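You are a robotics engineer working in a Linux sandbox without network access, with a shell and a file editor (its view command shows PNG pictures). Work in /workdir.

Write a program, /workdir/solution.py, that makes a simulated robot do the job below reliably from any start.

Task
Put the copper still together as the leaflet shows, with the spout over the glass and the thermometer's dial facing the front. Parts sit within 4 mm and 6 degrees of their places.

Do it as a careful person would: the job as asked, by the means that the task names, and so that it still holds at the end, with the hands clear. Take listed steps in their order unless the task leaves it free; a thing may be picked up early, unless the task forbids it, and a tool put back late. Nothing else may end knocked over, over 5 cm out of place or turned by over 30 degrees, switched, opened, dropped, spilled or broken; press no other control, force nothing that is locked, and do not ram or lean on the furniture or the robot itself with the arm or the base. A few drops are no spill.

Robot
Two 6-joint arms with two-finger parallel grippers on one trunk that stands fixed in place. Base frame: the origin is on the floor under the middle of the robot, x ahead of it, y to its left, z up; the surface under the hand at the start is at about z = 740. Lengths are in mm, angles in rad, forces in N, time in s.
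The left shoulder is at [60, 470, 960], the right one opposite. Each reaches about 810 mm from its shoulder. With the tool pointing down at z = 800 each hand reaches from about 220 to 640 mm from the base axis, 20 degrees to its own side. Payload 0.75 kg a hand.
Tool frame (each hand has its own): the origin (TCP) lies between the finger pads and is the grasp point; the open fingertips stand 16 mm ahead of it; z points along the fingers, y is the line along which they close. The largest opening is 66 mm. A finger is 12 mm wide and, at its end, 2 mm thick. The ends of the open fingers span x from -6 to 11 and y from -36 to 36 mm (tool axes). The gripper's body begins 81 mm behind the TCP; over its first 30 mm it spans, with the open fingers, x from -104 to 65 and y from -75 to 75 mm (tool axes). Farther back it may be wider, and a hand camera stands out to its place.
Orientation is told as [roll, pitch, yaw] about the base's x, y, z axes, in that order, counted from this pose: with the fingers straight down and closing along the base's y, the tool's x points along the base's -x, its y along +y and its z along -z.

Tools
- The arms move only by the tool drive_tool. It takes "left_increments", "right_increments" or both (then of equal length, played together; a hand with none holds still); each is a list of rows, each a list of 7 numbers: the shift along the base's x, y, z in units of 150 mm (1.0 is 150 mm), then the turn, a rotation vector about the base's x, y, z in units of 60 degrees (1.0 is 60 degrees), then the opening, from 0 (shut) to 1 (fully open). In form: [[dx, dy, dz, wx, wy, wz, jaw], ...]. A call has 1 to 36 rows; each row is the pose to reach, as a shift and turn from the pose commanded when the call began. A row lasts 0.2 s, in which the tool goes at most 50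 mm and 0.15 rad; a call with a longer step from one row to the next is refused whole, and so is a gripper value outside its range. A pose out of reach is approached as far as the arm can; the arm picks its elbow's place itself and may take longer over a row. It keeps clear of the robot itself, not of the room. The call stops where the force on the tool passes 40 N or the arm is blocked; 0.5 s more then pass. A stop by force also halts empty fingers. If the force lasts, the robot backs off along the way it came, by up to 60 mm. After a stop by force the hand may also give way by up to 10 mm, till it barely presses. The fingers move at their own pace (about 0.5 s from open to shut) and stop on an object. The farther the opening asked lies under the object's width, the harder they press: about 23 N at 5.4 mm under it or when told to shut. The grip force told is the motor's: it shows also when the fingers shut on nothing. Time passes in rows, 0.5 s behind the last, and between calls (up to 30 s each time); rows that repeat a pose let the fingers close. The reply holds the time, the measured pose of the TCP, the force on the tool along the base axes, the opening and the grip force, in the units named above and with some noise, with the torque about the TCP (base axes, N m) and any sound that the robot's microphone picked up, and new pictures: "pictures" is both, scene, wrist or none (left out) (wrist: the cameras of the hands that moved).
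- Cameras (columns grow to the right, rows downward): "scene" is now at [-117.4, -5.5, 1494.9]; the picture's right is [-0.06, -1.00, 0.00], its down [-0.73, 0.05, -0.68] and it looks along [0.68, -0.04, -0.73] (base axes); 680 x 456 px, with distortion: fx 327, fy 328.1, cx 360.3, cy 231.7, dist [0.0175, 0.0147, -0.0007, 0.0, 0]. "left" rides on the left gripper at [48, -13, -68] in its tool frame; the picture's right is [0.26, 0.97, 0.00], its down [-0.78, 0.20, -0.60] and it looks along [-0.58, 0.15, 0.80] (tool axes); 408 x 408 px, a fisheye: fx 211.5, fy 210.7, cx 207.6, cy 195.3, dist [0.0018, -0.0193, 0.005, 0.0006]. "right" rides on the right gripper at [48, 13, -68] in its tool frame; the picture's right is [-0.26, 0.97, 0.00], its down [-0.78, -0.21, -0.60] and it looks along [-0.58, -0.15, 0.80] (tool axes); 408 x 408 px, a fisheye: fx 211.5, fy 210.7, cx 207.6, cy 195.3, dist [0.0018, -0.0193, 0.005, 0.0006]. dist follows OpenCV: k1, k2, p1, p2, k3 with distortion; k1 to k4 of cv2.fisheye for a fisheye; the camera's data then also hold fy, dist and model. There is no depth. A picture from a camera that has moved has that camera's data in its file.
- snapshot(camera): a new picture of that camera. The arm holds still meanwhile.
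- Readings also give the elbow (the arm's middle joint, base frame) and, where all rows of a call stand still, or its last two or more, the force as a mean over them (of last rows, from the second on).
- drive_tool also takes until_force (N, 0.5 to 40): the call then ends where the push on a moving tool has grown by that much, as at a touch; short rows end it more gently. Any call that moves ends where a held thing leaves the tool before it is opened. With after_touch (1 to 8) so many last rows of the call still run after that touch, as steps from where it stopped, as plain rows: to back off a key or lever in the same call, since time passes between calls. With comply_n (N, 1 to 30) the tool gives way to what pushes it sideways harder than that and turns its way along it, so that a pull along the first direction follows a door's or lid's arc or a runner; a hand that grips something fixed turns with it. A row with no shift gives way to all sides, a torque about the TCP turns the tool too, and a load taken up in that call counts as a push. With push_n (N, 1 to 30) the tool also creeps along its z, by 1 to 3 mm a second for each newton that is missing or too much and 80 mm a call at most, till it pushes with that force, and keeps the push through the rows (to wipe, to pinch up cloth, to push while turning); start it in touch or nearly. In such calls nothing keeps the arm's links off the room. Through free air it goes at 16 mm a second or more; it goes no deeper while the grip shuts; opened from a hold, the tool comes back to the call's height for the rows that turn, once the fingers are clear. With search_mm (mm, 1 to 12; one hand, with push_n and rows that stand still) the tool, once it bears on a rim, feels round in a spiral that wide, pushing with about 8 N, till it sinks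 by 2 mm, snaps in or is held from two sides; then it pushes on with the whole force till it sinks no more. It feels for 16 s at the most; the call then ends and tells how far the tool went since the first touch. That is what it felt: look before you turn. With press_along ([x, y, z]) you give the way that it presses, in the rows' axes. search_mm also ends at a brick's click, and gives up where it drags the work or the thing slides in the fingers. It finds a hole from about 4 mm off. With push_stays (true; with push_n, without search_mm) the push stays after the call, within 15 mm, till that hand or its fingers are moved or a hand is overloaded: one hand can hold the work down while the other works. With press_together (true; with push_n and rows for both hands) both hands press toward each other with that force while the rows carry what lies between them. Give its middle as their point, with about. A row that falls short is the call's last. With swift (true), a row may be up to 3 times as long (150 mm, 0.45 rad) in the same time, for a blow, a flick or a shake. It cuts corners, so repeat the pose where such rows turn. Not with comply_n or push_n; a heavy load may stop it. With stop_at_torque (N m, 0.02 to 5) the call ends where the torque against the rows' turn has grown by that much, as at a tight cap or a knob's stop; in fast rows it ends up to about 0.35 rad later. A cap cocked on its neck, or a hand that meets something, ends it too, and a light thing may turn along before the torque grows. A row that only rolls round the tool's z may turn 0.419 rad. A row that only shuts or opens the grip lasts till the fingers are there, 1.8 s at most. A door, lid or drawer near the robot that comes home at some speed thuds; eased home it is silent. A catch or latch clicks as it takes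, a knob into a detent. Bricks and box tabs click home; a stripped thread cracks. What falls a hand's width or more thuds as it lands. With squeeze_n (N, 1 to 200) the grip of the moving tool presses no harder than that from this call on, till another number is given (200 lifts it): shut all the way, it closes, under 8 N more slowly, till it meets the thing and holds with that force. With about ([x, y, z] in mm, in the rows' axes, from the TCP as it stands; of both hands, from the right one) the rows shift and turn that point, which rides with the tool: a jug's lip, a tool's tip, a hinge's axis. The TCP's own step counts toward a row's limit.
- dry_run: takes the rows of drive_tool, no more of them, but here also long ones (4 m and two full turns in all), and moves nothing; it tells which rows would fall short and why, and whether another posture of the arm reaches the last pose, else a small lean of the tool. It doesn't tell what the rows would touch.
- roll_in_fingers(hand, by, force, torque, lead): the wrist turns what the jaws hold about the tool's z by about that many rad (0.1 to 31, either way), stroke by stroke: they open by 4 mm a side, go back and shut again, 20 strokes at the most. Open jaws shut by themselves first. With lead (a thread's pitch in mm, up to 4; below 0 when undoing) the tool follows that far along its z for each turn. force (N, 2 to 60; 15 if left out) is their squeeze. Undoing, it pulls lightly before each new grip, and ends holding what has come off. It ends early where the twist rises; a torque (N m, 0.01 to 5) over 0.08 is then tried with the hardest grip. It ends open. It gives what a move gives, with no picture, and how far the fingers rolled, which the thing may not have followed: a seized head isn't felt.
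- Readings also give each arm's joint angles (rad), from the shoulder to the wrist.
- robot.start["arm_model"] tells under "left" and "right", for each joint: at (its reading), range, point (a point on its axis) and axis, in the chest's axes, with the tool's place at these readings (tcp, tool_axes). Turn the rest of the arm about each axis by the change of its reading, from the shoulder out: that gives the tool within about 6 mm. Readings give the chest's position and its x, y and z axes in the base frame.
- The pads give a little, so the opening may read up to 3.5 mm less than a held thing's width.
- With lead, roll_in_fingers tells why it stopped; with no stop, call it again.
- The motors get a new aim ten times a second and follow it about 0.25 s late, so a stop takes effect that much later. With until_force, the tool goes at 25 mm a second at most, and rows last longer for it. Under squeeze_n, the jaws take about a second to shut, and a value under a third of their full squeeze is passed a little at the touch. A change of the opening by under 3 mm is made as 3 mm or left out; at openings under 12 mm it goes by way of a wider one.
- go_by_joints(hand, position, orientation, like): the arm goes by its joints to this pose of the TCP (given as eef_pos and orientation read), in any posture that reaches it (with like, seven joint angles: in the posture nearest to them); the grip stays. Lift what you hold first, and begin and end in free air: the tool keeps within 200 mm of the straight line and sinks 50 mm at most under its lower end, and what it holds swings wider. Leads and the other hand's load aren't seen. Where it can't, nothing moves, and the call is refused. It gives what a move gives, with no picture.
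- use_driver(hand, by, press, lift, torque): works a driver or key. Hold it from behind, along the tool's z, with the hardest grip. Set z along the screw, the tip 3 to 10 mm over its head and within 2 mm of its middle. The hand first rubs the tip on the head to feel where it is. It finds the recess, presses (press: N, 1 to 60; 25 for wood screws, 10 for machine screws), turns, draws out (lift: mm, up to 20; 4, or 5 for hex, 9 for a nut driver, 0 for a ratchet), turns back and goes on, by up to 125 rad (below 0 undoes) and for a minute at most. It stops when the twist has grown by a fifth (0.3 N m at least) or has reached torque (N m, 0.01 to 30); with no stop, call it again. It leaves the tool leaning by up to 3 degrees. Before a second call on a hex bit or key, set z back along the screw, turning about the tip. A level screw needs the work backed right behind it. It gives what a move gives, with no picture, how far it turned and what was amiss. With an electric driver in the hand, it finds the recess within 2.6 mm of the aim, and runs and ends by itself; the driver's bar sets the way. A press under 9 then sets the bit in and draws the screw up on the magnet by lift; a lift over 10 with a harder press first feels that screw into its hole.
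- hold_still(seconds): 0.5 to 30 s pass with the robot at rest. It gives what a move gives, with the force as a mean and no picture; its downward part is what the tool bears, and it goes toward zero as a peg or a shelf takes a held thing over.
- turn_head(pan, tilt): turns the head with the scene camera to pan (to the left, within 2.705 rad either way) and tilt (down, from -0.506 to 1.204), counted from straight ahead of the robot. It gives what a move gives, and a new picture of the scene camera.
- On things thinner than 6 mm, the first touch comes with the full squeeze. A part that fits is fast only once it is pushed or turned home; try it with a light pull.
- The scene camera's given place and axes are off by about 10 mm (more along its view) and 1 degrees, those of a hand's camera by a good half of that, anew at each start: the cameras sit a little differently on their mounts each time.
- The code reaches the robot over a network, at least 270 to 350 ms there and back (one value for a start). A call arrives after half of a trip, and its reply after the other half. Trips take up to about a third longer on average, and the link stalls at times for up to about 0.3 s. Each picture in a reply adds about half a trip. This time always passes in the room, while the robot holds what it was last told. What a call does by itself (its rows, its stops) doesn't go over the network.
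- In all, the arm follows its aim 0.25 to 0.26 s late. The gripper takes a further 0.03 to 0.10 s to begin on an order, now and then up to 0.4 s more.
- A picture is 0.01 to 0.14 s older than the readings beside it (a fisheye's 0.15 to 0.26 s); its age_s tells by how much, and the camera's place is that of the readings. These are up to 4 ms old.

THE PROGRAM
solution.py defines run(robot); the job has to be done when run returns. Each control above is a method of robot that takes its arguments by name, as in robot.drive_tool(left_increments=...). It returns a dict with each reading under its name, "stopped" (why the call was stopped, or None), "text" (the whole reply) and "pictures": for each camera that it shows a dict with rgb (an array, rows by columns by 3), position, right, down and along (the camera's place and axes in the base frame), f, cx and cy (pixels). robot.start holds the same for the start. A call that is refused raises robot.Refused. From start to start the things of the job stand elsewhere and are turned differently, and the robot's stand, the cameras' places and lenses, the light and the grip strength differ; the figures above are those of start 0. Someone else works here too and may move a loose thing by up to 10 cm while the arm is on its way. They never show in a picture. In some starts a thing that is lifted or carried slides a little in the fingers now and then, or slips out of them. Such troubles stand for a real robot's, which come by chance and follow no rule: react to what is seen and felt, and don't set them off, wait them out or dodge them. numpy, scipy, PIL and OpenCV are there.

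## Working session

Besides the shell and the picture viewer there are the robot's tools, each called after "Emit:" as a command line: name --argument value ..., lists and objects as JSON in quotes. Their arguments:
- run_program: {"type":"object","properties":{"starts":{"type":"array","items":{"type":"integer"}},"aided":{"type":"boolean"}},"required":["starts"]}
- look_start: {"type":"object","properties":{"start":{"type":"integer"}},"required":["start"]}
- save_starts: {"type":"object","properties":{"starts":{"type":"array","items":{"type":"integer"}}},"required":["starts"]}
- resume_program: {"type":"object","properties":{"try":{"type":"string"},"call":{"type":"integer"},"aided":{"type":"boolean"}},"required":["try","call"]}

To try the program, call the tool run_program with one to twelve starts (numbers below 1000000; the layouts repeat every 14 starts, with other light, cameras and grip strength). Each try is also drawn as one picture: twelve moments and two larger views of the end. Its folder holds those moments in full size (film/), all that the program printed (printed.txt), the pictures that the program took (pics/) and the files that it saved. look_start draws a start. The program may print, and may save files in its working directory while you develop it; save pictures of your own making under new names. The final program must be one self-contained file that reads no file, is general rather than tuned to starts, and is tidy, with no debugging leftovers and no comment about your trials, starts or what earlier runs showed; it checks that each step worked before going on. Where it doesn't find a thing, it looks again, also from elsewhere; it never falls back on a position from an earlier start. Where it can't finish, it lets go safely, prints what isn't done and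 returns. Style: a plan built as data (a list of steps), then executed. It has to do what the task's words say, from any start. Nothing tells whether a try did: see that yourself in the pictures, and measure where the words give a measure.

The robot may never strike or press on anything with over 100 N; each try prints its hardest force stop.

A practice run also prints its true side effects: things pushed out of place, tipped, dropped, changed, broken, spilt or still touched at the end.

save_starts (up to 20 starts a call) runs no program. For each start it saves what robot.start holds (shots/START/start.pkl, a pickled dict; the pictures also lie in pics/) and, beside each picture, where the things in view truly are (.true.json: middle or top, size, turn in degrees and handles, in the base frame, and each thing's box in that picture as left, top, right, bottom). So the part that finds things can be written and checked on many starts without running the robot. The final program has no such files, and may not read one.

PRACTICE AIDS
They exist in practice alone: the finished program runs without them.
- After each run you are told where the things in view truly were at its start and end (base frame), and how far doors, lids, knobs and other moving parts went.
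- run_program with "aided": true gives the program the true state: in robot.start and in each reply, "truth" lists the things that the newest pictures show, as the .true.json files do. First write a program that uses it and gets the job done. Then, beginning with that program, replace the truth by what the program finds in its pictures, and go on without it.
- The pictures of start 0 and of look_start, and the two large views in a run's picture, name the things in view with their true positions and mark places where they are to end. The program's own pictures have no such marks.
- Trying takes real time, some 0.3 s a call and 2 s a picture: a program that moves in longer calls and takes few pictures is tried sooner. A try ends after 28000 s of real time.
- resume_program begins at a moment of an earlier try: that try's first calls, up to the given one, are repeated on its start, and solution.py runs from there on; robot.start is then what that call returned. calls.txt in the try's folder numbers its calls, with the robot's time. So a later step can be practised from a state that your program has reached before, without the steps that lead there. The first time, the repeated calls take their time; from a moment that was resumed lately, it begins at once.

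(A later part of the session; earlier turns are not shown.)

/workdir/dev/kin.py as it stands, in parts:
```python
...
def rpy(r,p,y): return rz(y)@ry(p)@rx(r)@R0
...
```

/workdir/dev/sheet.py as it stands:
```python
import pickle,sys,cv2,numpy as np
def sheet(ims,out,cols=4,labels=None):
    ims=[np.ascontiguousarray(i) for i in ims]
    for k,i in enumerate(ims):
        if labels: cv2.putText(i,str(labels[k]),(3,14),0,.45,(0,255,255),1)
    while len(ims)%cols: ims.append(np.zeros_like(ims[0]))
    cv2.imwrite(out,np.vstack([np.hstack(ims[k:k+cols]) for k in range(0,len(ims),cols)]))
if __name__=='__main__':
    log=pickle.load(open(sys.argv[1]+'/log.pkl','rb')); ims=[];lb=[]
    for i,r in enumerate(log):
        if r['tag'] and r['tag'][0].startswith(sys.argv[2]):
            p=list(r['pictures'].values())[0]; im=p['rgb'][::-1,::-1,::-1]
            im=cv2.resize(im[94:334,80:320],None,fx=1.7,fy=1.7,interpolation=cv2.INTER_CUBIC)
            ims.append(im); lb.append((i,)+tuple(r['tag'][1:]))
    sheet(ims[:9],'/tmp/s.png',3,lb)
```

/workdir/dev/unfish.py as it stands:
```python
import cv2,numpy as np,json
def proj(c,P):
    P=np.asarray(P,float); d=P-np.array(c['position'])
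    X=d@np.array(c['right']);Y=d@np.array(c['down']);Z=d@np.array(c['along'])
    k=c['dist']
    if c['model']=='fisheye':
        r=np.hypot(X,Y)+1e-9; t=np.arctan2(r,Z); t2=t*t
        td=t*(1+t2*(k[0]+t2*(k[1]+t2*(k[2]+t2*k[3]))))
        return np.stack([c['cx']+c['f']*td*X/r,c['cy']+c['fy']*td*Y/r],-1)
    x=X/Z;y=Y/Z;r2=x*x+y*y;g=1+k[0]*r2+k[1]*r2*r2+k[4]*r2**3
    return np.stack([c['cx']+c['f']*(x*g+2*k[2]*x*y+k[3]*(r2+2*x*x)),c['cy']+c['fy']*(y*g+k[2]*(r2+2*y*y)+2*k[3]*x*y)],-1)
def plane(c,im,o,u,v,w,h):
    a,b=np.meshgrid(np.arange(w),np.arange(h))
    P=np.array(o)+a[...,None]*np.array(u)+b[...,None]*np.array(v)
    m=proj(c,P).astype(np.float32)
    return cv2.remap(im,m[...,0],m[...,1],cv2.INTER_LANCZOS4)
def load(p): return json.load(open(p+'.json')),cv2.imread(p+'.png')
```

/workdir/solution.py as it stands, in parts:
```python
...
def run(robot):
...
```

View /tmp/s1.png

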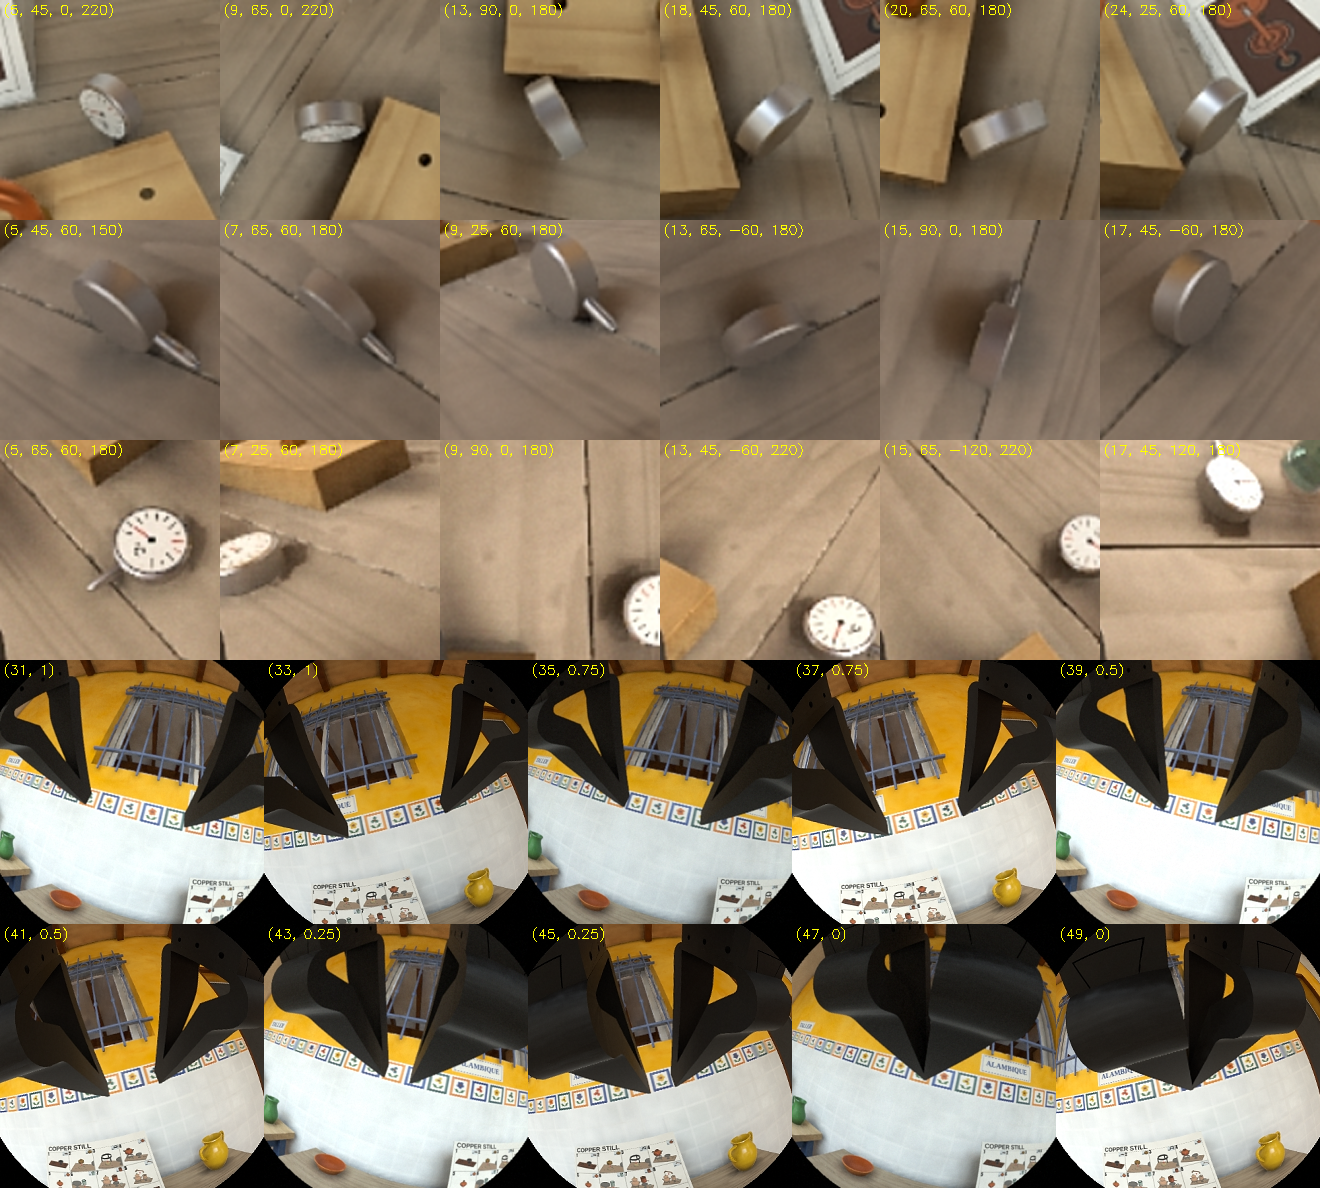

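```bash
cd /workdir/dev; python3 - <<'E'
from kin import *
import pickle,cv2
from unfish import proj
np.set_printoptions(precision=3,suppress=True,linewidth=200)
for s in range(0,14,2):
    st=pickle.load(open(f'../shots/{s}/start.pkl','rb'))
    for h in ('left','right'):
        c=st['pictures'][h]; R=rpy(*st[h+'_orientation']); p=np.array(st[h+'_eef_pos'])
        print(s,h,(c['position']-p)@R,c['along']@R,c['right']@R,c['f'],c['fy'],c['cx'],c['cy'],c['dist'],c['rgb'].shape)
    c=st['pictures']['scene']; print('    ',c['position'],c['f'],c['cx'],c['cy'],c['rgb'].shape,st['head pan, tilt'])
log=pickle.load(open('../runs/005_start2/log.pkl','rb'))
ims=[]
for i,h in ((31,'left'),(43,'left')):
    r=log[i];c=r['pictures'][h]; R=rpy(*r[h+'_orientation']); p=np.array(r[h+'_eef_pos']); w=r[h+'_width']/2
    im=np.clip((c['rgb'][:,:,::-1]/255.)**.5*255,0,255).astype(np.uint8)
    im=cv2.resize(im,None,fx=2,fy=2,interpolation=cv2.INTER_CUBIC)
    for P in [[x,y,16] for x in(-6,6) for y in(-w,w)]+[[0,0,0]]:
        u=(proj(c,p+R@P)+.5)*2-.5; cv2.circle(im,tuple(u.round().astype(int)),2,(0,0,255),-1)
    ims.append(im[300:])
cv2.imwrite('/tmp/s1.png',np.hstack(ims))
E
```

```text
0 left [ 47.949 -12.385 -67.78 ] [-0.577  0.152  0.802] [0.256 0.967 0.001] 211.5 210.7 207.6 195.3 [ 0.002 -0.019  0.005  0.001] (408, 408, 3)
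0 right [ 48.174  12.791 -67.682] [-0.577 -0.152  0.802] [-0.255  0.967 -0.   ] 211.5 210.7 207.6 195.3 [ 0.002 -0.019  0.005  0.001] (408, 408, 3)
     [-117.4   -5.5 1494.9] 327.0 360.3 231.7 (456, 680, 3) [-0.061, 0.824]
2 left [ 47.149 -12.547 -67.914] [-0.575  0.153  0.804] [0.257 0.966 0.   ] 211.5 210.7 207.6 195.3 [ 0.002 -0.019  0.005  0.001] (408, 408, 3)
2 right [ 47.071  12.628 -67.302] [-0.575 -0.151  0.804] [-0.255  0.967 -0.   ] 211.5 210.7 207.6 195.3 [ 0.002 -0.019  0.005  0.001] (408, 408, 3)
     [-128.1   11.4 1482.1] 259.4 360.3 231.7 (456, 680, 3) [0.143, 0.974]
4 left [ 46.948 -12.417 -67.701] [-0.577  0.154  0.802] [ 0.256  0.967 -0.001] 211.5 210.7 207.6 195.3 [ 0.002 -0.019  0.005  0.001] (408, 408, 3)
4 right [ 47.107  13.129 -67.272] [-0.577 -0.153  0.802] [-0.256  0.967 -0.   ] 211.5 210.7 207.6 195.3 [ 0.002 -0.019  0.005  0.001] (408, 408, 3)
     [-116.9   -1.1 1495.4] 312.5 360.3 231.7 (456, 680, 3) [-0.012, 0.817]
6 left [ 48.151 -12.888 -68.093] [-0.577  0.152  0.802] [0.256 0.967 0.   ] 211.5 210.7 207.6 195.3 [ 0.002 -0.019  0.005  0.001] (408, 408, 3)
6 right [ 48.008  11.958 -67.506] [-0.577 -0.152  0.803] [-0.256  0.967 -0.   ] 211.5 210.7 207.6 195.3 [ 0.002 -0.019  0.005  0.001] (408, 408, 3)
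     [-127.6  -11.9 1482.8] 327.0 360.3 231.7 (456, 680, 3) [-0.148, 0.967]
8 left [ 47.061 -12.204 -67.611] [-0.577  0.152  0.802] [0.255 0.967 0.   ] 211.5 210.7 207.6 195.3 [ 0.002 -0.019  0.005  0.001] (408, 408, 3)
8 right [ 47.407  13.527 -67.415] [-0.576 -0.154  0.803] [-0.256  0.967  0.001] 211.5 210.7 207.6 195.3 [ 0.002 -0.019  0.005  0.001] (408, 408, 3)
     [-134.4    2.5 1475. ] 275.1 360.3 231.7 (456, 680, 3) [0.033, 1.068]
10 left [ 46.986 -11.783 -67.789] [-0.576  0.154  0.803] [ 0.258  0.966 -0.   ] 211.5 210.7 207.6 195.3 [ 0.002 -0.019  0.005  0.001] (408, 408, 3)
10 right [ 47.506  13.393 -67.341] [-0.578 -0.151  0.802] [-0.255  0.967 -0.001] 211.5 210.7 207.6 195.3 [ 0.002 -0.019  0.005  0.001] (408, 408, 3)
     [-112.3   -1.7 1503. ] 276.3 360.3 231.7 (456, 680, 3) [-0.017, 0.737]
12 left [ 47.047 -13.316 -67.809] [-0.578  0.153  0.802] [0.257 0.966 0.   ] 211.5 210.7 207.6 195.3 [ 0.002 -0.019  0.005  0.001] (408, 408, 3)
12 right [ 46.82   12.316 -67.162] [-0.578 -0.153  0.802] [-0.256  0.967  0.   ] 211.5 210.7 207.6 195.3 [ 0.002 -0.019  0.005  0.001] (408, 408, 3)
     [-129.4   -7.3 1480.2] 349.4 360.3 231.7 (456, 680, 3) [-0.093, 0.998]
```

View /tmp/s1.png

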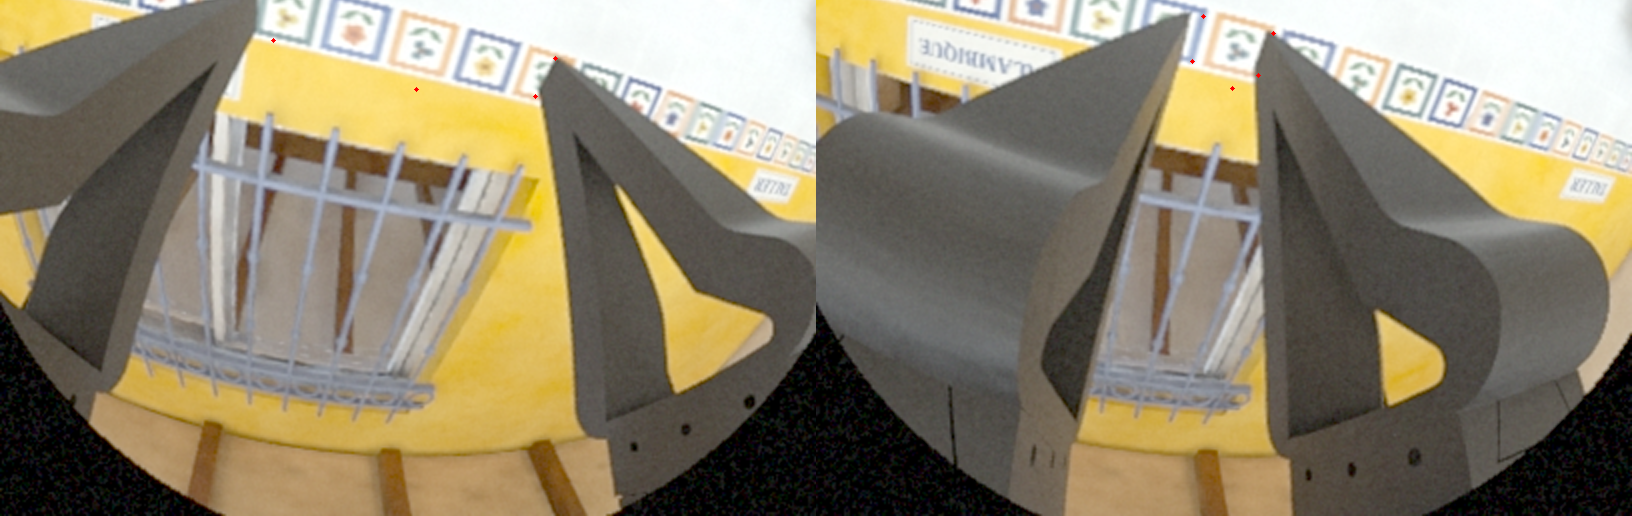

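```bash
cd /workdir/dev; python3 - <<'E'
from kin import *
import pickle,cv2
from unfish import *
ims=[]
for s in (2,3):
  log=pickle.load(open(f'../runs/005_start{s}/log.pkl','rb'))
  for r in log:
    if r['tag'] and r['tag'][0]=='jaw' and r['tag'][1]==1:
      h=list(r['pictures'])[0]
      c=r['pictures'][h]; R=rpy(*r[h+'_orientation']); p=np.array(r[h+'_eef_pos']); w=r[h+'_width']/2*(1 if h=='left' else -1)
      im=np.clip((c['rgb'][:,:,::-1]/255.)**.5*255,0,255).astype(np.uint8)
      o=plane(c,im,p+R@[-25,w,25],R[:,0]/5,-R[:,2]/5,380,560)
      for x in range(-20,60,10): cv2.line(o,((x+25)*5,0),((x+25)*5,560),(0,0,255) if x==0 else (200,200,0),1); cv2.putText(o,str(x),((x+25)*5,10),0,.4,(0,0,255))
      for z in range(-80,30,10): cv2.line(o,(0,(25-z)*5),(380,(25-z)*5),(0,0,255) if z==0 else (200,200,0),1); cv2.putText(o,str(z),(0,(25-z)*5),0,.4,(0,0,255))
      ims.append(o)
cv2.imwrite('/tmp/s1.png',np.hstack(ims))
E
```

```text
(no output)
```

View /tmp/s1.png

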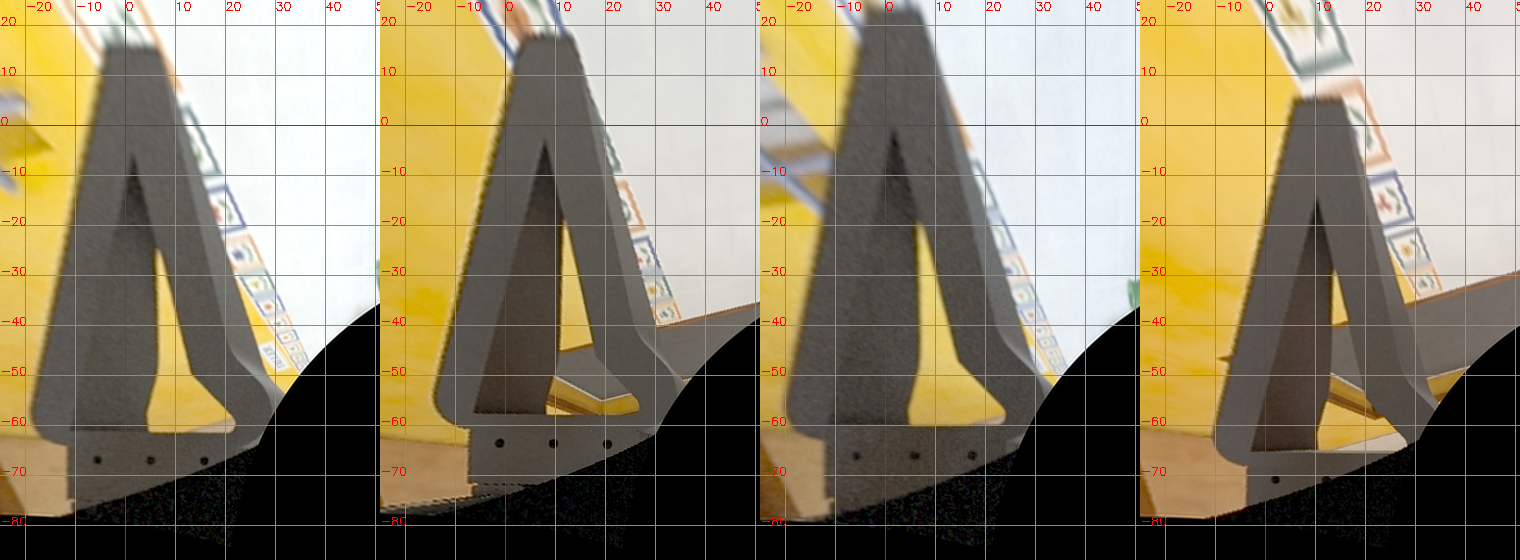

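```bash
cd /workdir/dev; cat > a_geo.py <<'E'
import itertools

import cv2
import numpy as np
from scipy.interpolate import CubicSpline
from scipy.spatial import ConvexHull
from scipy.spatial.transform import Rotation

DEG = np.pi / 180
UP = np.array([0.0, 0.0, 1.0])
TABLE_Z = 740.0
HANDS = ("left", "right")


# ---------------------------------------------------------------- rigid motions


def unit(v):
    v = np.asarray(v, float)
    return v / (np.linalg.norm(v, axis=-1, keepdims=True) + 1e-12)


def rot_x(a):
    c, s = np.cos(a), np.sin(a)
    return np.array([[1, 0, 0], [0, c, -s], [0, s, c]])


def rot_y(a):
    c, s = np.cos(a), np.sin(a)
    return np.array([[c, 0, s], [0, 1, 0], [-s, 0, c]])


def rot_z(a):
    c, s = np.cos(a), np.sin(a)
    return np.array([[c, -s, 0], [s, c, 0], [0, 0, 1]])


def rot_exp(w):
    return cv2.Rodrigues(np.array(w, float))[0]


def rot_log(rot):
    return Rotation.from_matrix(rot).as_rotvec()


def pose(pos=(0, 0, 0), rot=np.eye(3)):
    t = np.eye(4)
    t[:3, :3], t[:3, 3] = rot, pos
    return t


def inverse(t):
    return pose(-t[:3, 3] @ t[:3, :3], t[:3, :3].T)


def carry(t, points):
    return np.asarray(points, float) @ t[:3, :3].T + t[:3, 3]


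def twist(d):
    return pose(d[:3], rot_exp(d[3:]))


def untwist(t):
    return np.r_[t[:3, 3], rot_log(t[:3, :3])]


def shifted(t, by):
    return pose(by) @ t


def heading(t):
    return np.arctan2(t[1, 0], t[0, 0])


def wrap(a, period=2 * np.pi):
    return (a + period / 2) % period - period / 2


def gap(a, b):
    """Distance and angle between two poses."""
    cos = (np.sum(a[:3, :3] * b[:3, :3]) - 1) / 2
    return np.linalg.norm(a[:3, 3] - b[:3, 3]), np.arccos(np.clip(cos, -1, 1))


def blend(a, b, share):
    turn = rot_exp(share * rot_log(b[:3, :3] @ a[:3, :3].T))
    return pose(a[:3, 3] + share * (b[:3, 3] - a[:3, 3]), turn @ a[:3, :3])

E
cat > b_mesh.py <<'E'

# ---------------------------------------------------------------- surface models

# Typical colour of each material where the table shows as its own entry.
COLOURS = {
    "table": (150, 135, 115), "copper": (175, 95, 50), "hollow": (60, 18, 8),
    "brass": (160, 115, 35), "iron": (42, 40, 38), "pit": (18, 14, 10),
    "walnut": (95, 58, 38), "pine": (170, 130, 75), "steel": (135, 125, 118),
    "dial": (215, 205, 190), "glass": (105, 120, 100), "cobalt": (45, 60, 110),
    "finger": (45, 43, 41),
}
MATERIAL = {name: k for k, name in enumerate(COLOURS)}


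class Piece:
    """A solid: fine grid for its smooth outline, crease samples, coarse triangles for rays."""

    def __init__(self):
        self.points, self.normals = np.zeros((0, 3)), np.zeros((0, 3))
        self.links = np.zeros((0, 2), int)
        self.creases = np.zeros((0, 3, 3))  # point, tangent, outward direction
        self.faces, self.paint = np.zeros((0, 3, 3)), np.zeros(0, int)

    def add_grid(self, points, normals):
        index = len(self.points) + np.arange(points[..., 0].size).reshape(points.shape[:2])
        around = np.c_[index.ravel(), np.roll(index, 1, 1).ravel()]
        self.links = np.r_[self.links, around, np.c_[index[:-1].ravel(), index[1:].ravel()]]
        self.points = np.r_[self.points, points.reshape(-1, 3)]
        self.normals = np.r_[self.normals, normals.reshape(-1, 3)]

    def add_faces(self, faces, material):
        self.faces = np.r_[self.faces, faces]
        self.paint = np.r_[self.paint, np.full(len(faces), MATERIAL[material])]

    def add_skin(self, grid, material):
        on = np.roll(grid, -1, 1)
        for corners in ((grid[:-1], on[:-1], on[1:]), (grid[:-1], on[1:], grid[1:])):
            self.add_faces(np.stack(corners, 2).reshape(-1, 3, 3), material)

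    def add_crease(self, points, tangents, outward):
        self.creases = np.r_[self.creases, np.stack(np.broadcast_arrays(points, tangents, outward), 1)]

    def at(self, t):
        self.points, self.faces = carry(t, self.points), carry(t, self.faces)
        self.normals, self.creases = self.normals @ t[:3, :3].T, self.creases @ t[:3, :3].T
        self.creases[:, 0] += t[:3, 3]
        return self


def resample(points, step):
    """Points and unit tangents along the smooth curve through the given points."""
    points = np.array(points, float)
    along = np.r_[0, np.cumsum(np.linalg.norm(np.diff(points, axis=0), axis=1))]
    curve = CubicSpline(along, points)
    at = np.linspace(0, along[-1], int(along[-1] / step + 0.37) + 2)
    return curve(at), unit(curve(at, 1))


def revolve(profile, count):
    a = np.arange(count) * 2 * np.pi / count
    r, z = profile[:, :1], profile[:, 1:]
    return np.stack(np.broadcast_arrays(r * np.cos(a), r * np.sin(a), z), -1)


def lathe(*runs):
    """Solid turned about z. Each run is a material and (r, z) points, going on from the last run."""
    piece, last, last_normal = Piece(), [], None
    reach = max(r for run in runs for r, _ in run[1:])
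    sides = 12 if reach < 5.2 else 20 if reach < 15.2 else 32
    for material, *points in runs:
        points = last + points
        line, tangent = resample(points, 2.0)
        normal = np.c_[tangent[:, 1], -tangent[:, 0]]
        if np.ptp(line[:, 1]) > 0:
            piece.add_grid(revolve(line, 3 * sides), revolve(normal, 3 * sides))
        if last:
            count = int(3 * line[0, 0] + 12.37)
            outward = revolve(unit(normal[:1] + last_normal), count)[0]
            spokes = revolve(np.array([[1.0, 0.0]]), count)[0]
            piece.add_crease(revolve(line[:1], count)[0], np.cross(UP, spokes), outward)
        coarse = resample(points, 6.0)[0] if len(points) > 2 else np.array(points, float)
        piece.add_skin(revolve(coarse, sides), material)
        last, last_normal = points[-1:], normal[-1]
    return piece


def tube(material, radius, path, side=(0, 1, 0)):
    """Round bar along a flat curve whose plane is square to `side`."""
    piece = Piece()
    for step, count in ((1.5, 24), (5.0, 10)):
        line, tangent = resample(path, step)
        a = (np.arange(count) * 2 * np.pi / count)[:, None]
        normal = np.cos(a) * unit(side) + np.sin(a) * np.cross(tangent, unit(side))[:, None]
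        if count > 10:
            piece.add_grid(line[:, None] + radius * normal, normal)
        else:
            piece.add_skin(line[:, None] + radius * normal, material)
    return piece


def hoop(material, radius, thickness, centre):
    path = revolve(np.array([[radius, 0.0]]), 16)[0] + centre
    return tube(material, thickness / 2, np.r_[path, path[:1]], UP)


def block(material, corners):
    """Convex solid with the given corners."""
    piece, hull = Piece(), ConvexHull(corners)
    faces, normals = hull.points[hull.simplices], hull.equations[:, :3]
    flipped = np.sum(np.cross(faces[:, 1] - faces[:, 0], faces[:, 2] - faces[:, 0]) * normals, 1) < 0
    piece.add_faces(np.where(flipped[:, None, None], faces[:, ::-1], faces), material)
    edges = {tuple(sorted(np.delete(hull.simplices[f], k))): normals[f] + normals[g]
             for f, others in enumerate(hull.neighbors) for k, g in enumerate(others)
             if normals[f] @ normals[g] < 0.95}
    for ends in sorted(edges):
        a, b = hull.points[list(ends)]
        share = np.linspace(0, 1, int(np.linalg.norm(b - a) / 1.5 + 3.37))[1:-1, None]
        piece.add_crease(a + share * (b - a), unit(b - a), unit(edges[ends]))
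    return piece


def box(material, *spans):
    return block(material, list(itertools.product(*spans)))


class Shape:
    """Pieces that move together; finds their outline and what rays hit."""

    def __init__(self, *pieces):
        starts = np.cumsum([0] + [len(p.points) for p in pieces])
        self.links = np.concatenate([p.links + s for p, s in zip(pieces, starts)])
        self.points, self.normals, self.creases, self.faces, self.paint = (
            np.concatenate([getattr(p, key) for p in pieces])
            for key in ("points", "normals", "creases", "faces", "paint"))
        corners = self.faces.reshape(-1, 3)
        self.centre = (corners.min(0) + corners.max(0)) / 2
        self.radius = np.linalg.norm(corners - self.centre, axis=1).max()

    def outline(self, eye):
        """Points that may show as edges from `eye`, their directions across the edge, and outward."""
        facing = np.sum((eye - self.points) * self.normals, 1)
        a, b = self.links[(facing[self.links] > 0).sum(1) == 1].T
        share = (facing[a] / (facing[a] - facing[b]))[:, None]
        points = self.points[a] + share * (self.points[b] - self.points[a])
        normals = unit(self.normals[a] + share * (self.normals[b] - self.normals[a]))
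        crease, tangent, outward = self.creases.transpose(1, 0, 2)
        across = unit(np.cross(tangent, crease - eye))
        across *= np.sign(np.sum(across * outward, 1, keepdims=True) + 1e-9)
        self.trace = (a, b, share)  # DEV
        return np.r_[points, crease], np.r_[normals, across], np.r_[normals, outward]

    def cast(self, eye, rays):
        """Distance to the first hit of each unit ray from `eye`, and the material there."""
        depth, paint = np.full(len(rays), np.inf), np.zeros(len(rays), int)
        to_centre = self.centre - eye
        slack = to_centre @ to_centre - self.radius ** 2
        near = np.flatnonzero(rays @ to_centre > (np.sqrt(slack) if slack > 0 else -np.inf))
        if not len(near):
            return depth, paint
        a, b, c = (self.faces - eye).transpose(1, 0, 2)
        walls = np.stack([np.cross(b, a), np.cross(c, b), np.cross(a, c)])
        volume = np.sum(walls[0] * c, 1)
        front = np.flatnonzero(volume > 1e-6)
        sides = walls[:, front].transpose(0, 2, 1).astype(np.float32)
        for rows in np.array_split(near, len(near) // 256 + 1):
            batch = rays[rows].astype(np.float32)
            ray, face = np.nonzero((batch @ sides[0] >= 0) & (batch @ sides[1] >= 0) & (batch @ sides[2] >= 0))
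            ray, face = rows[ray], front[face]
            reach = volume[face] / (np.sum(walls[:, face].sum(0) * rays[ray], 1) + 1e-12)
            order = np.argsort(-reach)
            depth[ray[order]], paint[ray[order]] = reach[order], self.paint[face[order]]
        return depth, paint

E
cat > c_pic.py <<'E'

# ---------------------------------------------------------------- pictures

TONE_SPREAD = np.array([0.45, 0.09, 0.16])


def tone(rgb):
    """Brightness and two hue measures, scaled by how much they vary on one material."""
    r, g, b = np.moveaxis(np.log(np.maximum(rgb, 0) + 14.0), -1, 0)
    return np.stack([(r + g) / 2, r - g, g - b], -1) / TONE_SPREAD


TONES = tone(np.array(list(COLOURS.values()), float))


class Picture:
    def __init__(self, data):
        self.rgb = np.asarray(data["rgb"], np.float32)
        self.focal = np.array([data["f"], data.get("fy", data["f"])])
        self.middle = np.array([data["cx"], data["cy"]])
        self.dist, self.fisheye = np.array(data["dist"], float), data["model"] == "fisheye"
        axes = np.c_[data["right"], data["down"], data["along"]]
        self.told = pose(data["position"], Rotation.from_matrix(axes).as_matrix())

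    def project(self, points):
        """Pixels of points given in the camera's frame."""
        xy, z, k = points[..., :2], points[..., 2:], self.dist
        if self.fisheye:
            r = np.linalg.norm(xy, axis=-1, keepdims=True) + 1e-9
            a = np.arctan2(r, z)
            return self.middle + self.focal * xy / r * a * np.polyval([*k[::-1], 1], np.minimum(a * a, 2))
        xy = xy / np.maximum(z, 1.0)
        r2 = np.sum(xy * xy, -1, keepdims=True)
        skew = 2 * xy * (xy @ k[[3, 2]])[..., None] + r2 * k[[3, 2]]
        return self.middle + self.focal * (xy * np.polyval([k[4], k[1], k[0], 1], r2) + skew)

    def inside(self, pixels, margin=3):
        size = np.array(self.rgb.shape[1::-1])
        ok = np.all((pixels > margin) & (pixels < size - 1 - margin), -1)
        if self.fisheye:
            ok &= np.linalg.norm((pixels - self.middle) / self.focal, axis=-1) < 1.03 - margin / self.focal[0]
        return ok

    def sample(self, pixels, image=None):
        flat = pixels.reshape(-1, 2).astype(np.float32)
        grid = np.resize(flat, (len(flat) // 1024 + 1, 1024, 2))
        image = self.rgb if image is None else image
        found = cv2.remap(image, grid, None, cv2.INTER_LINEAR, borderMode=cv2.BORDER_REPLICATE)
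        return found.reshape(grid[..., 0].size, -1)[:len(flat)].reshape(*pixels.shape[:-1], -1)


def cast_all(bodies, eye, rays):
    """First hits among the posed shapes; the background counts as table."""
    depth, paint = np.full(len(rays), np.inf), np.zeros(len(rays), int)
    for shape, place in bodies:
        reach, hit = shape.cast(carry(inverse(place), eye), rays @ place[:3, :3])
        nearer = reach < depth
        depth[nearer], paint[nearer] = reach[nearer], hit[nearer]
    return depth, paint


class Edges:
    """The edges that one posed shape should show in a picture."""

    def __init__(self, picture, camera, shape, place, bodies, most=260):
        eye, view = camera[:3, 3], inverse(camera)
        points, across, outward = shape.outline(carry(inverse(place), eye))
        points, across, outward = carry(place, points), across @ place[:3, :3].T, outward @ place[:3, :3].T
        pixels = picture.project(carry(view, points))
        keep = np.flatnonzero(picture.inside(pixels, 5) & (points[:, 2] > TABLE_Z - 30))
        cells = np.c_[pixels[keep] / 2, across[keep] * 1.2, np.linalg.norm(points[keep] - eye, axis=1) / 6]
        keep = keep[np.sort(np.unique(np.round(cells), axis=0, return_index=True)[1])]
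        keep = keep[np.linspace(0, len(keep) - 1, min(len(keep), 3 * most)).astype(int)]
        probes = points[keep] + 0.8 * np.stack([outward[keep], -across[keep], across[keep]]) - eye
        depth, paint = (a.reshape(3, -1) for a in cast_all(bodies, eye, unit(probes.reshape(-1, 3))))
        contrast = TONES[paint[1]] - TONES[paint[2]]
        reach = np.linalg.norm(probes[0], axis=1)
        shown = (depth[0] > reach - 1.5) & (depth[2] > reach - 12) & (np.linalg.norm(contrast, axis=1) > 0.2)
        shown = np.flatnonzero(shown)
        shown = shown[np.linspace(0, len(shown) - 1, min(len(shown), most)).astype(int)]
        keep, self.contrast, self.paint = keep[shown], contrast[shown], paint[1:, shown]
        self.keep, self.trace = keep, shape.trace  # DEV
        self.points, self.pixels = points[keep], pixels[keep]
        along = picture.project(carry(view, self.points + np.cross(across[keep], unit(self.points - eye)) * 0.1))
        step = (picture.project(carry(view, self.points + across[keep] * 0.1)) - self.pixels) / 0.1
        normal = unit((along - self.pixels) @ [[0, 1], [-1, 0]])
        scale = np.sum(normal * step, 1, keepdims=True)
        self.normal = normal * np.sign(scale)
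        self.pull = across[keep] * np.abs(scale)  # pixels across the edge for each mm that it shifts

    def __len__(self):
        return len(self.points)

    def search(self, picture, reach):
        """Finds colour steps of the expected kind across each edge: offsets (px) and strengths (0 to 1)."""
        steps = np.arange(-reach - 2, reach + 2.1, 0.5)
        line = self.pixels[:, None] + steps[:, None] * self.normal[:, None]
        aside = (self.normal @ [[0, 1], [-1, 0]])[:, None]
        colour = sum(picture.sample(line + k * aside) for k in (-1, 0, 1)) / 3
        rise = colour[:, 3:-3] * 0
        for k in (1, 2):
            rise += colour[:, 3 + k:colour.shape[1] - 3 + k] - colour[:, 3 - k:-3 - k]
        slope = np.sqrt(rise.mean(-1) ** 2 + 6 * rise.var(-1))
        tones = tone(colour)
        change = tones[:, :-8] - tones[:, 8:]
        size = np.linalg.norm(self.contrast, axis=1, keepdims=True)
        match = np.einsum("nkc,nc->nk", change, self.contrast / size)
        unsigned = np.linalg.norm(change, axis=-1)
        match = np.where(size > 1, np.maximum(match, 0) ** 1.5 / np.sqrt(unsigned + 1e-6), 0.7 * unsigned)
        strength = np.minimum(match / np.clip(0.45 * size, 0.6, 2.0), 1) ** 2
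        before, here, after = slope[:, :-2], slope[:, 1:-1], slope[:, 2:]
        strength *= (here > before) & (here >= after) & picture.inside(line[:, 4:-4])
        strength *= np.minimum(here / 25, 1)
        offset = steps[4:-4] + 0.25 * (after - before) / np.maximum(2 * here - before - after, 1e-6)
        best = np.argsort(-strength, axis=1)[:, :reach // 2 + 2]
        self.offsets = np.take_along_axis(np.clip(offset, -99, 99), best, 1)
        self.strengths = np.take_along_axis(strength, best, 1)

    def support(self, shift, width):
        """How well each edge is borne out if it lies `shift` px from where it was expected."""
        return np.max(self.strengths * np.exp(-0.5 * ((self.offsets - shift[..., None]) / width) ** 2), -1)

    def pair(self, shift, width):
        """The offset that each edge most likely has, and the trust in it."""
        odds = self.strengths * np.exp(-0.5 * ((self.offsets - shift[:, None]) / width) ** 2)
        total = odds.sum(1)
        return np.sum(odds * self.offsets, 1) / (total + 1e-12), total / (total + 0.2)

E
cat > lib.py <<'E'
import os,glob
for _f in sorted(glob.glob('/workdir/dev/[a-z]_*.py')):
    exec(compile(open(_f).read(),_f,'exec'))
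E
cat > par.py <<'E'
from lib import *
import json,os
PAR=dict(
 b_h=17,b_x=-85,b_R=27.5,b_t=4,b_gx=128,b_gR=18.5,b_hr=54,b_hd=4.5,b_px=55,b_fr=20,b_fz=21,b_fz2=26,b_sr=7,b_dz=66,b_dr=45,b_di=41.5,b_fl=73,b_top=79,b_L=165,b_W=72,
 u_r=24,u_h=16,u_nr=7,u_nz=25,u_nt=30,u_wr=2.8,u_top=36,
 t_R=50.5,t_r=47,t_z=44,t_lr=54,t_l=3.2,t_lz=55,t_top=58,
 p_r0=32,p_r1=50,p_z1=12,p_r2=58.5,p_r3=54,p_r4=40,p_nr=26,p_nz=73,p_ni=23.5,p_top=88,p_hz=50,p_hz2=52,p_hy=20,p_hx=76,p_ht=3,p_hc=70,
 h_pr=22,h_pz=12,h_r1=36,h_r2=41,h_r3=32,h_r4=17,h_r5=9,h_sz=60,h_sr=10,h_si=6.5,h_top=78,
 g_r0=15,g_r1=18.5,g_R=18.2,g_t=2.6,g_z=46.7,
 k_r0=38,k_r=38.5,k_h=86,k_R=38,k_t=4,k_sr=10,k_si=6.5,k_sz=76,k_top=104,k_st=3,k_z0=14,k_z1=12,k_x1=70,k_x2=78,k_z2=3,
 s_r=5.5,s_x=70,s_pr=5,s_c0=12,s_c1=15,s_c2=48,s_c3=51,s_cr=9,s_z1=62,s_x2=-55,s_z2=75,s_x3=55,s_z3=42,s_z4=27,s_wx=-40,s_wr=6.2,s_wi=3,s_top=95,
 o_h=24,o_L=117.5,o_W=32,o_px=-97.5,o_pw=14,o_top=60,o_tx=94,
 d_R=17,d_t=6,d_f=15.5,d_sr=2.5,d_len=34,
 f_w0=6,f_w1=19,f_t0=2,f_t1=24,f_z1=-58,f_bz=-44,f_bx=28,f_bz2=-55,f_bt=26,f_y=0,f_w2=19,
)
if os.path.exists('/workdir/dev/par.json'): PAR.update(json.load(open('/workdir/dev/par.json')))
class NS:
    def __init__(s,d): s.__dict__.update(d)
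def cyl(m,r,z0,z1): return lathe((m,(0,z0),(r,z0)),(m,(r,z1)),(m,(0,z1)))
def socket(r,ri,z0,z1): return lathe(('brass',(0,z0),(r,z0)),('brass',(r,z1)),('brass',(ri,z1)),('pit',(ri,z1-12)),('pit',(0,z1-12)))
def fillet(points,radius):
    P=np.array(points,float); out=[P[0]]
    for a,b,c in zip(P,P[1:],P[2:]):
        u,v=unit(a-b),unit(c-b)
        s=np.linspace(0,1,5)[:,None]
        arc=(1-s)**2*(b+u*radius)+2*s*(1-s)*b+s**2*(b+v*radius)
        out+=list(np.linspace(out[-1],arc[0],5)[1:-1])+list(arc)
    return out+list(np.linspace(out[-1],P[-1],5)[1:])
def build(name,P):
    p=NS(P)
    if name=='base':
        holes=[lathe(('pit',(0,p.b_h-.1),(p.b_hd,p.b_h)),('pit',(0,p.b_h+.1))).at(pose((p.b_x+p.b_hr*np.cos(a),p.b_hr*np.sin(a),0))) for a in np.array([90,210,330])*DEG]
        return Shape(box('walnut',(-p.b_L,p.b_L),(-p.b_W,p.b_W),(0,p.b_h)),hoop('brass',p.b_R,p.b_t,(p.b_x,0,p.b_h+p.b_t/2-.5)),hoop('brass',p.b_gR,p.b_t,(p.b_gx,0,p.b_h+p.b_t/2-.5)),*holes,
          lathe(('iron',(0,p.b_h),(p.b_fr,p.b_h)),('iron',(p.b_fr,p.b_fz)),('iron',(p.b_sr,p.b_fz2)),('iron',(p.b_sr,p.b_dz)),('iron',(p.b_dr,p.b_dz)),('iron',(p.b_dr,p.b_top)),('iron',(p.b_di,p.b_top)),('iron',(p.b_di,p.b_fl)),('iron',(0,p.b_fl))).at(pose((p.b_px,0,0))))
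    if name=='burner':
        return Shape(lathe(('brass',(0,0),(p.u_r,0)),('brass',(p.u_r,p.u_h)),('brass',(p.u_nr,p.u_nz)),('brass',(p.u_nr,p.u_nt)),('brass',(p.u_wr,p.u_nt)),('steel',(p.u_wr,p.u_top)),('steel',(0,p.u_top))))
    if name=='trivet':
        return Shape(lathe(('iron',(p.t_r,p.t_z),(p.t_R,p.t_z)),('iron',(p.t_R,p.t_top)),('iron',(p.t_r,p.t_top)),('iron',(p.t_r,p.t_z)),('iron',(p.t_r+.1,p.t_z))),
          *[cyl('iron',p.t_l,0,p.t_lz).at(pose((p.t_lr*np.cos(a),p.t_lr*np.sin(a),0))) for a in np.array([90,210,330])*DEG])
    if name=='pot':
        hs=[tube('brass',p.p_ht,fillet([(50,-p.p_hy,p.p_hz),(p.p_hx,-p.p_hy,p.p_hz2),(p.p_hx,p.p_hy,p.p_hz2),(50,p.p_hy,p.p_hz)],p.p_hx-p.p_hc+6),(p.p_hz-p.p_hz2,0,p.p_hx-50)).at(pose(rot=rot_z(a))) for a in (0,np.pi)]
        return Shape(lathe(('copper',(0,0),(p.p_r0,0)),('copper',(p.p_r1,p.p_z1),(p.p_r2,32),(p.p_r3,50),(p.p_r4,64),(p.p_nr,p.p_nz)),('copper',(p.p_nr,p.p_top)),('copper',(p.p_ni,p.p_top)),('hollow',(p.p_ni,60)),('hollow',(0,60))),*hs)
    if name=='head':
        return Shape(lathe(('copper',(0,0),(p.h_pr,0)),('copper',(p.h_pr,p.h_pz)),('copper',(p.h_r1,20),(p.h_r2,30),(p.h_r3,42),(p.h_r4,52),(p.h_r5,p.h_sz))),socket(p.h_sr,p.h_si,p.h_sz,p.h_top))
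    if name=='glass':
        return Shape(lathe(('glass',(0,0),(p.g_r0,0)),('glass',(p.g_r1,46)),('glass',(p.g_r1-1.5,46)),('glass',(p.g_r0-1.5,5)),('glass',(0,5))),hoop('cobalt',p.g_R,p.g_t,(0,0,p.g_z)))
    if name=='bucket':
        return Shape(lathe(('copper',(0,0),(p.k_r0,0)),('copper',(p.k_r,p.k_h)),('copper',(p.k_r-2,p.k_h)),('hollow',(p.k_r-2,50)),('hollow',(0,50))),hoop('copper',p.k_R,p.k_t,(0,0,p.k_h)),socket(p.k_sr,p.k_si,p.k_sz,p.k_top),
          tube('copper',p.k_st,fillet([(36,0,p.k_z0),(p.k_x1,0,p.k_z1),(p.k_x2,0,p.k_z2)],5)))
    if name=='pipe':
        ends=[lathe(('brass',(0,a-12),(p.s_pr,a-12)),('brass',(p.s_pr,a)),('brass',(p.s_cr,a)),('brass',(p.s_cr,b)),('brass',(0,b))).at(pose((x,0,0))) for x,a,b in ((p.s_x,p.s_c0,p.s_c1),(-p.s_x,p.s_c2,p.s_c3))]
        return Shape(tube('copper',p.s_r,fillet([(-p.s_x,0,p.s_c3),(-p.s_x,0,p.s_z1),(p.s_x2,0,p.s_z2),(p.s_x3,0,p.s_z3),(p.s_x,0,p.s_z4),(p.s_x,0,p.s_c1)],6)),*ends,socket(p.s_wr,p.s_wi,72,p.s_top).at(pose((p.s_wx,0,0))))
    if name=='holder':
        return Shape(box('pine',(-p.o_L,p.o_L),(-p.o_W,p.o_W),(0,p.o_h)),box('pine',(p.o_px-p.o_pw,p.o_px+p.o_pw),(-p.o_pw,p.o_pw),(p.o_h,p.o_top)))
    if name=='thermometer':
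        return Shape(lathe(('steel',(0,-p.d_t),(p.d_R,-p.d_t)),('steel',(p.d_R,p.d_t)),('steel',(p.d_f,p.d_t)),('dial',(0,p.d_t))).at(pose(rot=rot_x(90*DEG))),cyl('steel',p.d_sr,-p.d_len,-16))
    if name in('finger+','finger-'):
        s=1 if name[-1]=='+' else -1
        A=[(x,s*(y+p.f_y),z) for w,w2,t,z in((p.f_w0,p.f_w0,p.f_t0,16),(p.f_w1,p.f_w2,p.f_t1,p.f_z1)) for x in(-w,w2) for y in(0,t)]
        B=[(x,s*y,z) for x,z in((15,p.f_bz),(p.f_bx,p.f_bz2),(p.f_bx,-62),(22,-80),(-12,-80),(-12,-50)) for y in(0,p.f_bt)]
        return Shape(block('finger',A),block('finger',B))
PRE=dict(base='b',burner='u',trivet='t',pot='p',head='h',glass='g',bucket='k',pipe='s',holder='o',thermometer='d')
PRE['finger+']='f';PRE['finger-']='f'
NAMES={'still base':'base','spirit burner':'burner','iron trivet':'trivet','copper pot':'pot','onion head':'head','tasting glass':'glass','cooling bucket':'bucket','swan neck pipe':'pipe','pipe holder':'holder','dial thermometer':'thermometer'}
CEN=dict(base=(0,0,39.5),burner=(0,0,18),trivet=(0,3.5,29),pot=(0,0,44),head=(0,0,39),glass=(0,0,24),bucket=(20.5,0,52),pipe=(0,0,47.5),holder=(0,0,30),thermometer=(0,0,-8.5))
def true_pose(t):
    n=NAMES[t['name']]; R=rot_z(t['yaw']*DEG)
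    if t['tilt']==90: R=R@rot_x(-90*DEG)
    elif t['tilt']: R=R@rot_y(t['tilt']*DEG)
    T=pose(np.array(t['centre'])-R@CEN[n],R)
    if n not in('thermometer','pipe') and abs(T[2,3]-740)<1.1: T[2,3]=740
    return n,T
def draw(pic,edges,scale=2,crop=None,shift=None):
    im=cv2.resize(pic.rgb[:,:,::-1].astype(np.uint8),None,fx=scale,fy=scale,interpolation=cv2.INTER_CUBIC)
    for e in edges:
        s=e.support(np.zeros(len(e)),1.0) if hasattr(e,'offsets') else np.ones(len(e))
        for u,v in zip(e.pixels,s):
            cv2.circle(im,tuple((((u+.5)*scale-.5)*8).round().astype(int)),6,(0,255,0) if v>.3 else (255,0,255),-1,cv2.LINE_AA,3)
    return im
E
cat > t1.py <<'E'
from par import *
import pickle,time
from sheet import sheet
from kin import rpy
log=pickle.load(open('../runs/004_start5/log.pkl','rb'))
T={}
for r in log:
    for t in r.get('truth',[]): n,P=true_pose(t); T[n]=P
S={n:build(n,PAR) for n in PRE}
print({n:(len(s.faces),len(s.points)) for n,s in S.items()})
ims=[]
for i in (9,40,96,120,172,224):
    r=log[i];h=list(r['pictures'])[0];pic=Picture(r['pictures'][h]);tool=pose(r[h+'_eef_pos'],rpy(*r[h+'_orientation']))
    B=[(S[n],T[n]) for n in T]+[(S['finger+'],tool@pose((0,33,0))),(S['finger-'],tool@pose((0,-33,0)))]
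    t=time.time();E=[Edges(pic,pic.told,s,p,B) for s,p in B];print(time.time()-t,[len(e) for e in E]);t=time.time()
    for e in E: e.search(pic,10)
    print(time.time()-t)
    ims.append(draw(pic,E,2)[::-1,::-1][150:650,150:650])
sheet(ims,'/tmp/s1.png',3)
E
python3 t1.py
```

```text
Traceback (most recent call last):
  File "/workdir/dev/t1.py", line 8, in <module>
    for t in r.get('truth',[]): n,P=true_pose(t); T[n]=P
                                    ~~~~~~~~~^^^
  File "/workdir/dev/par.py", line 67, in true_pose
    n=NAMES[t['name']]; R=rot_z(t['yaw']*DEG)
      ~~~~~^^^^^^^^^^^
KeyError: 'still leaflet'
```

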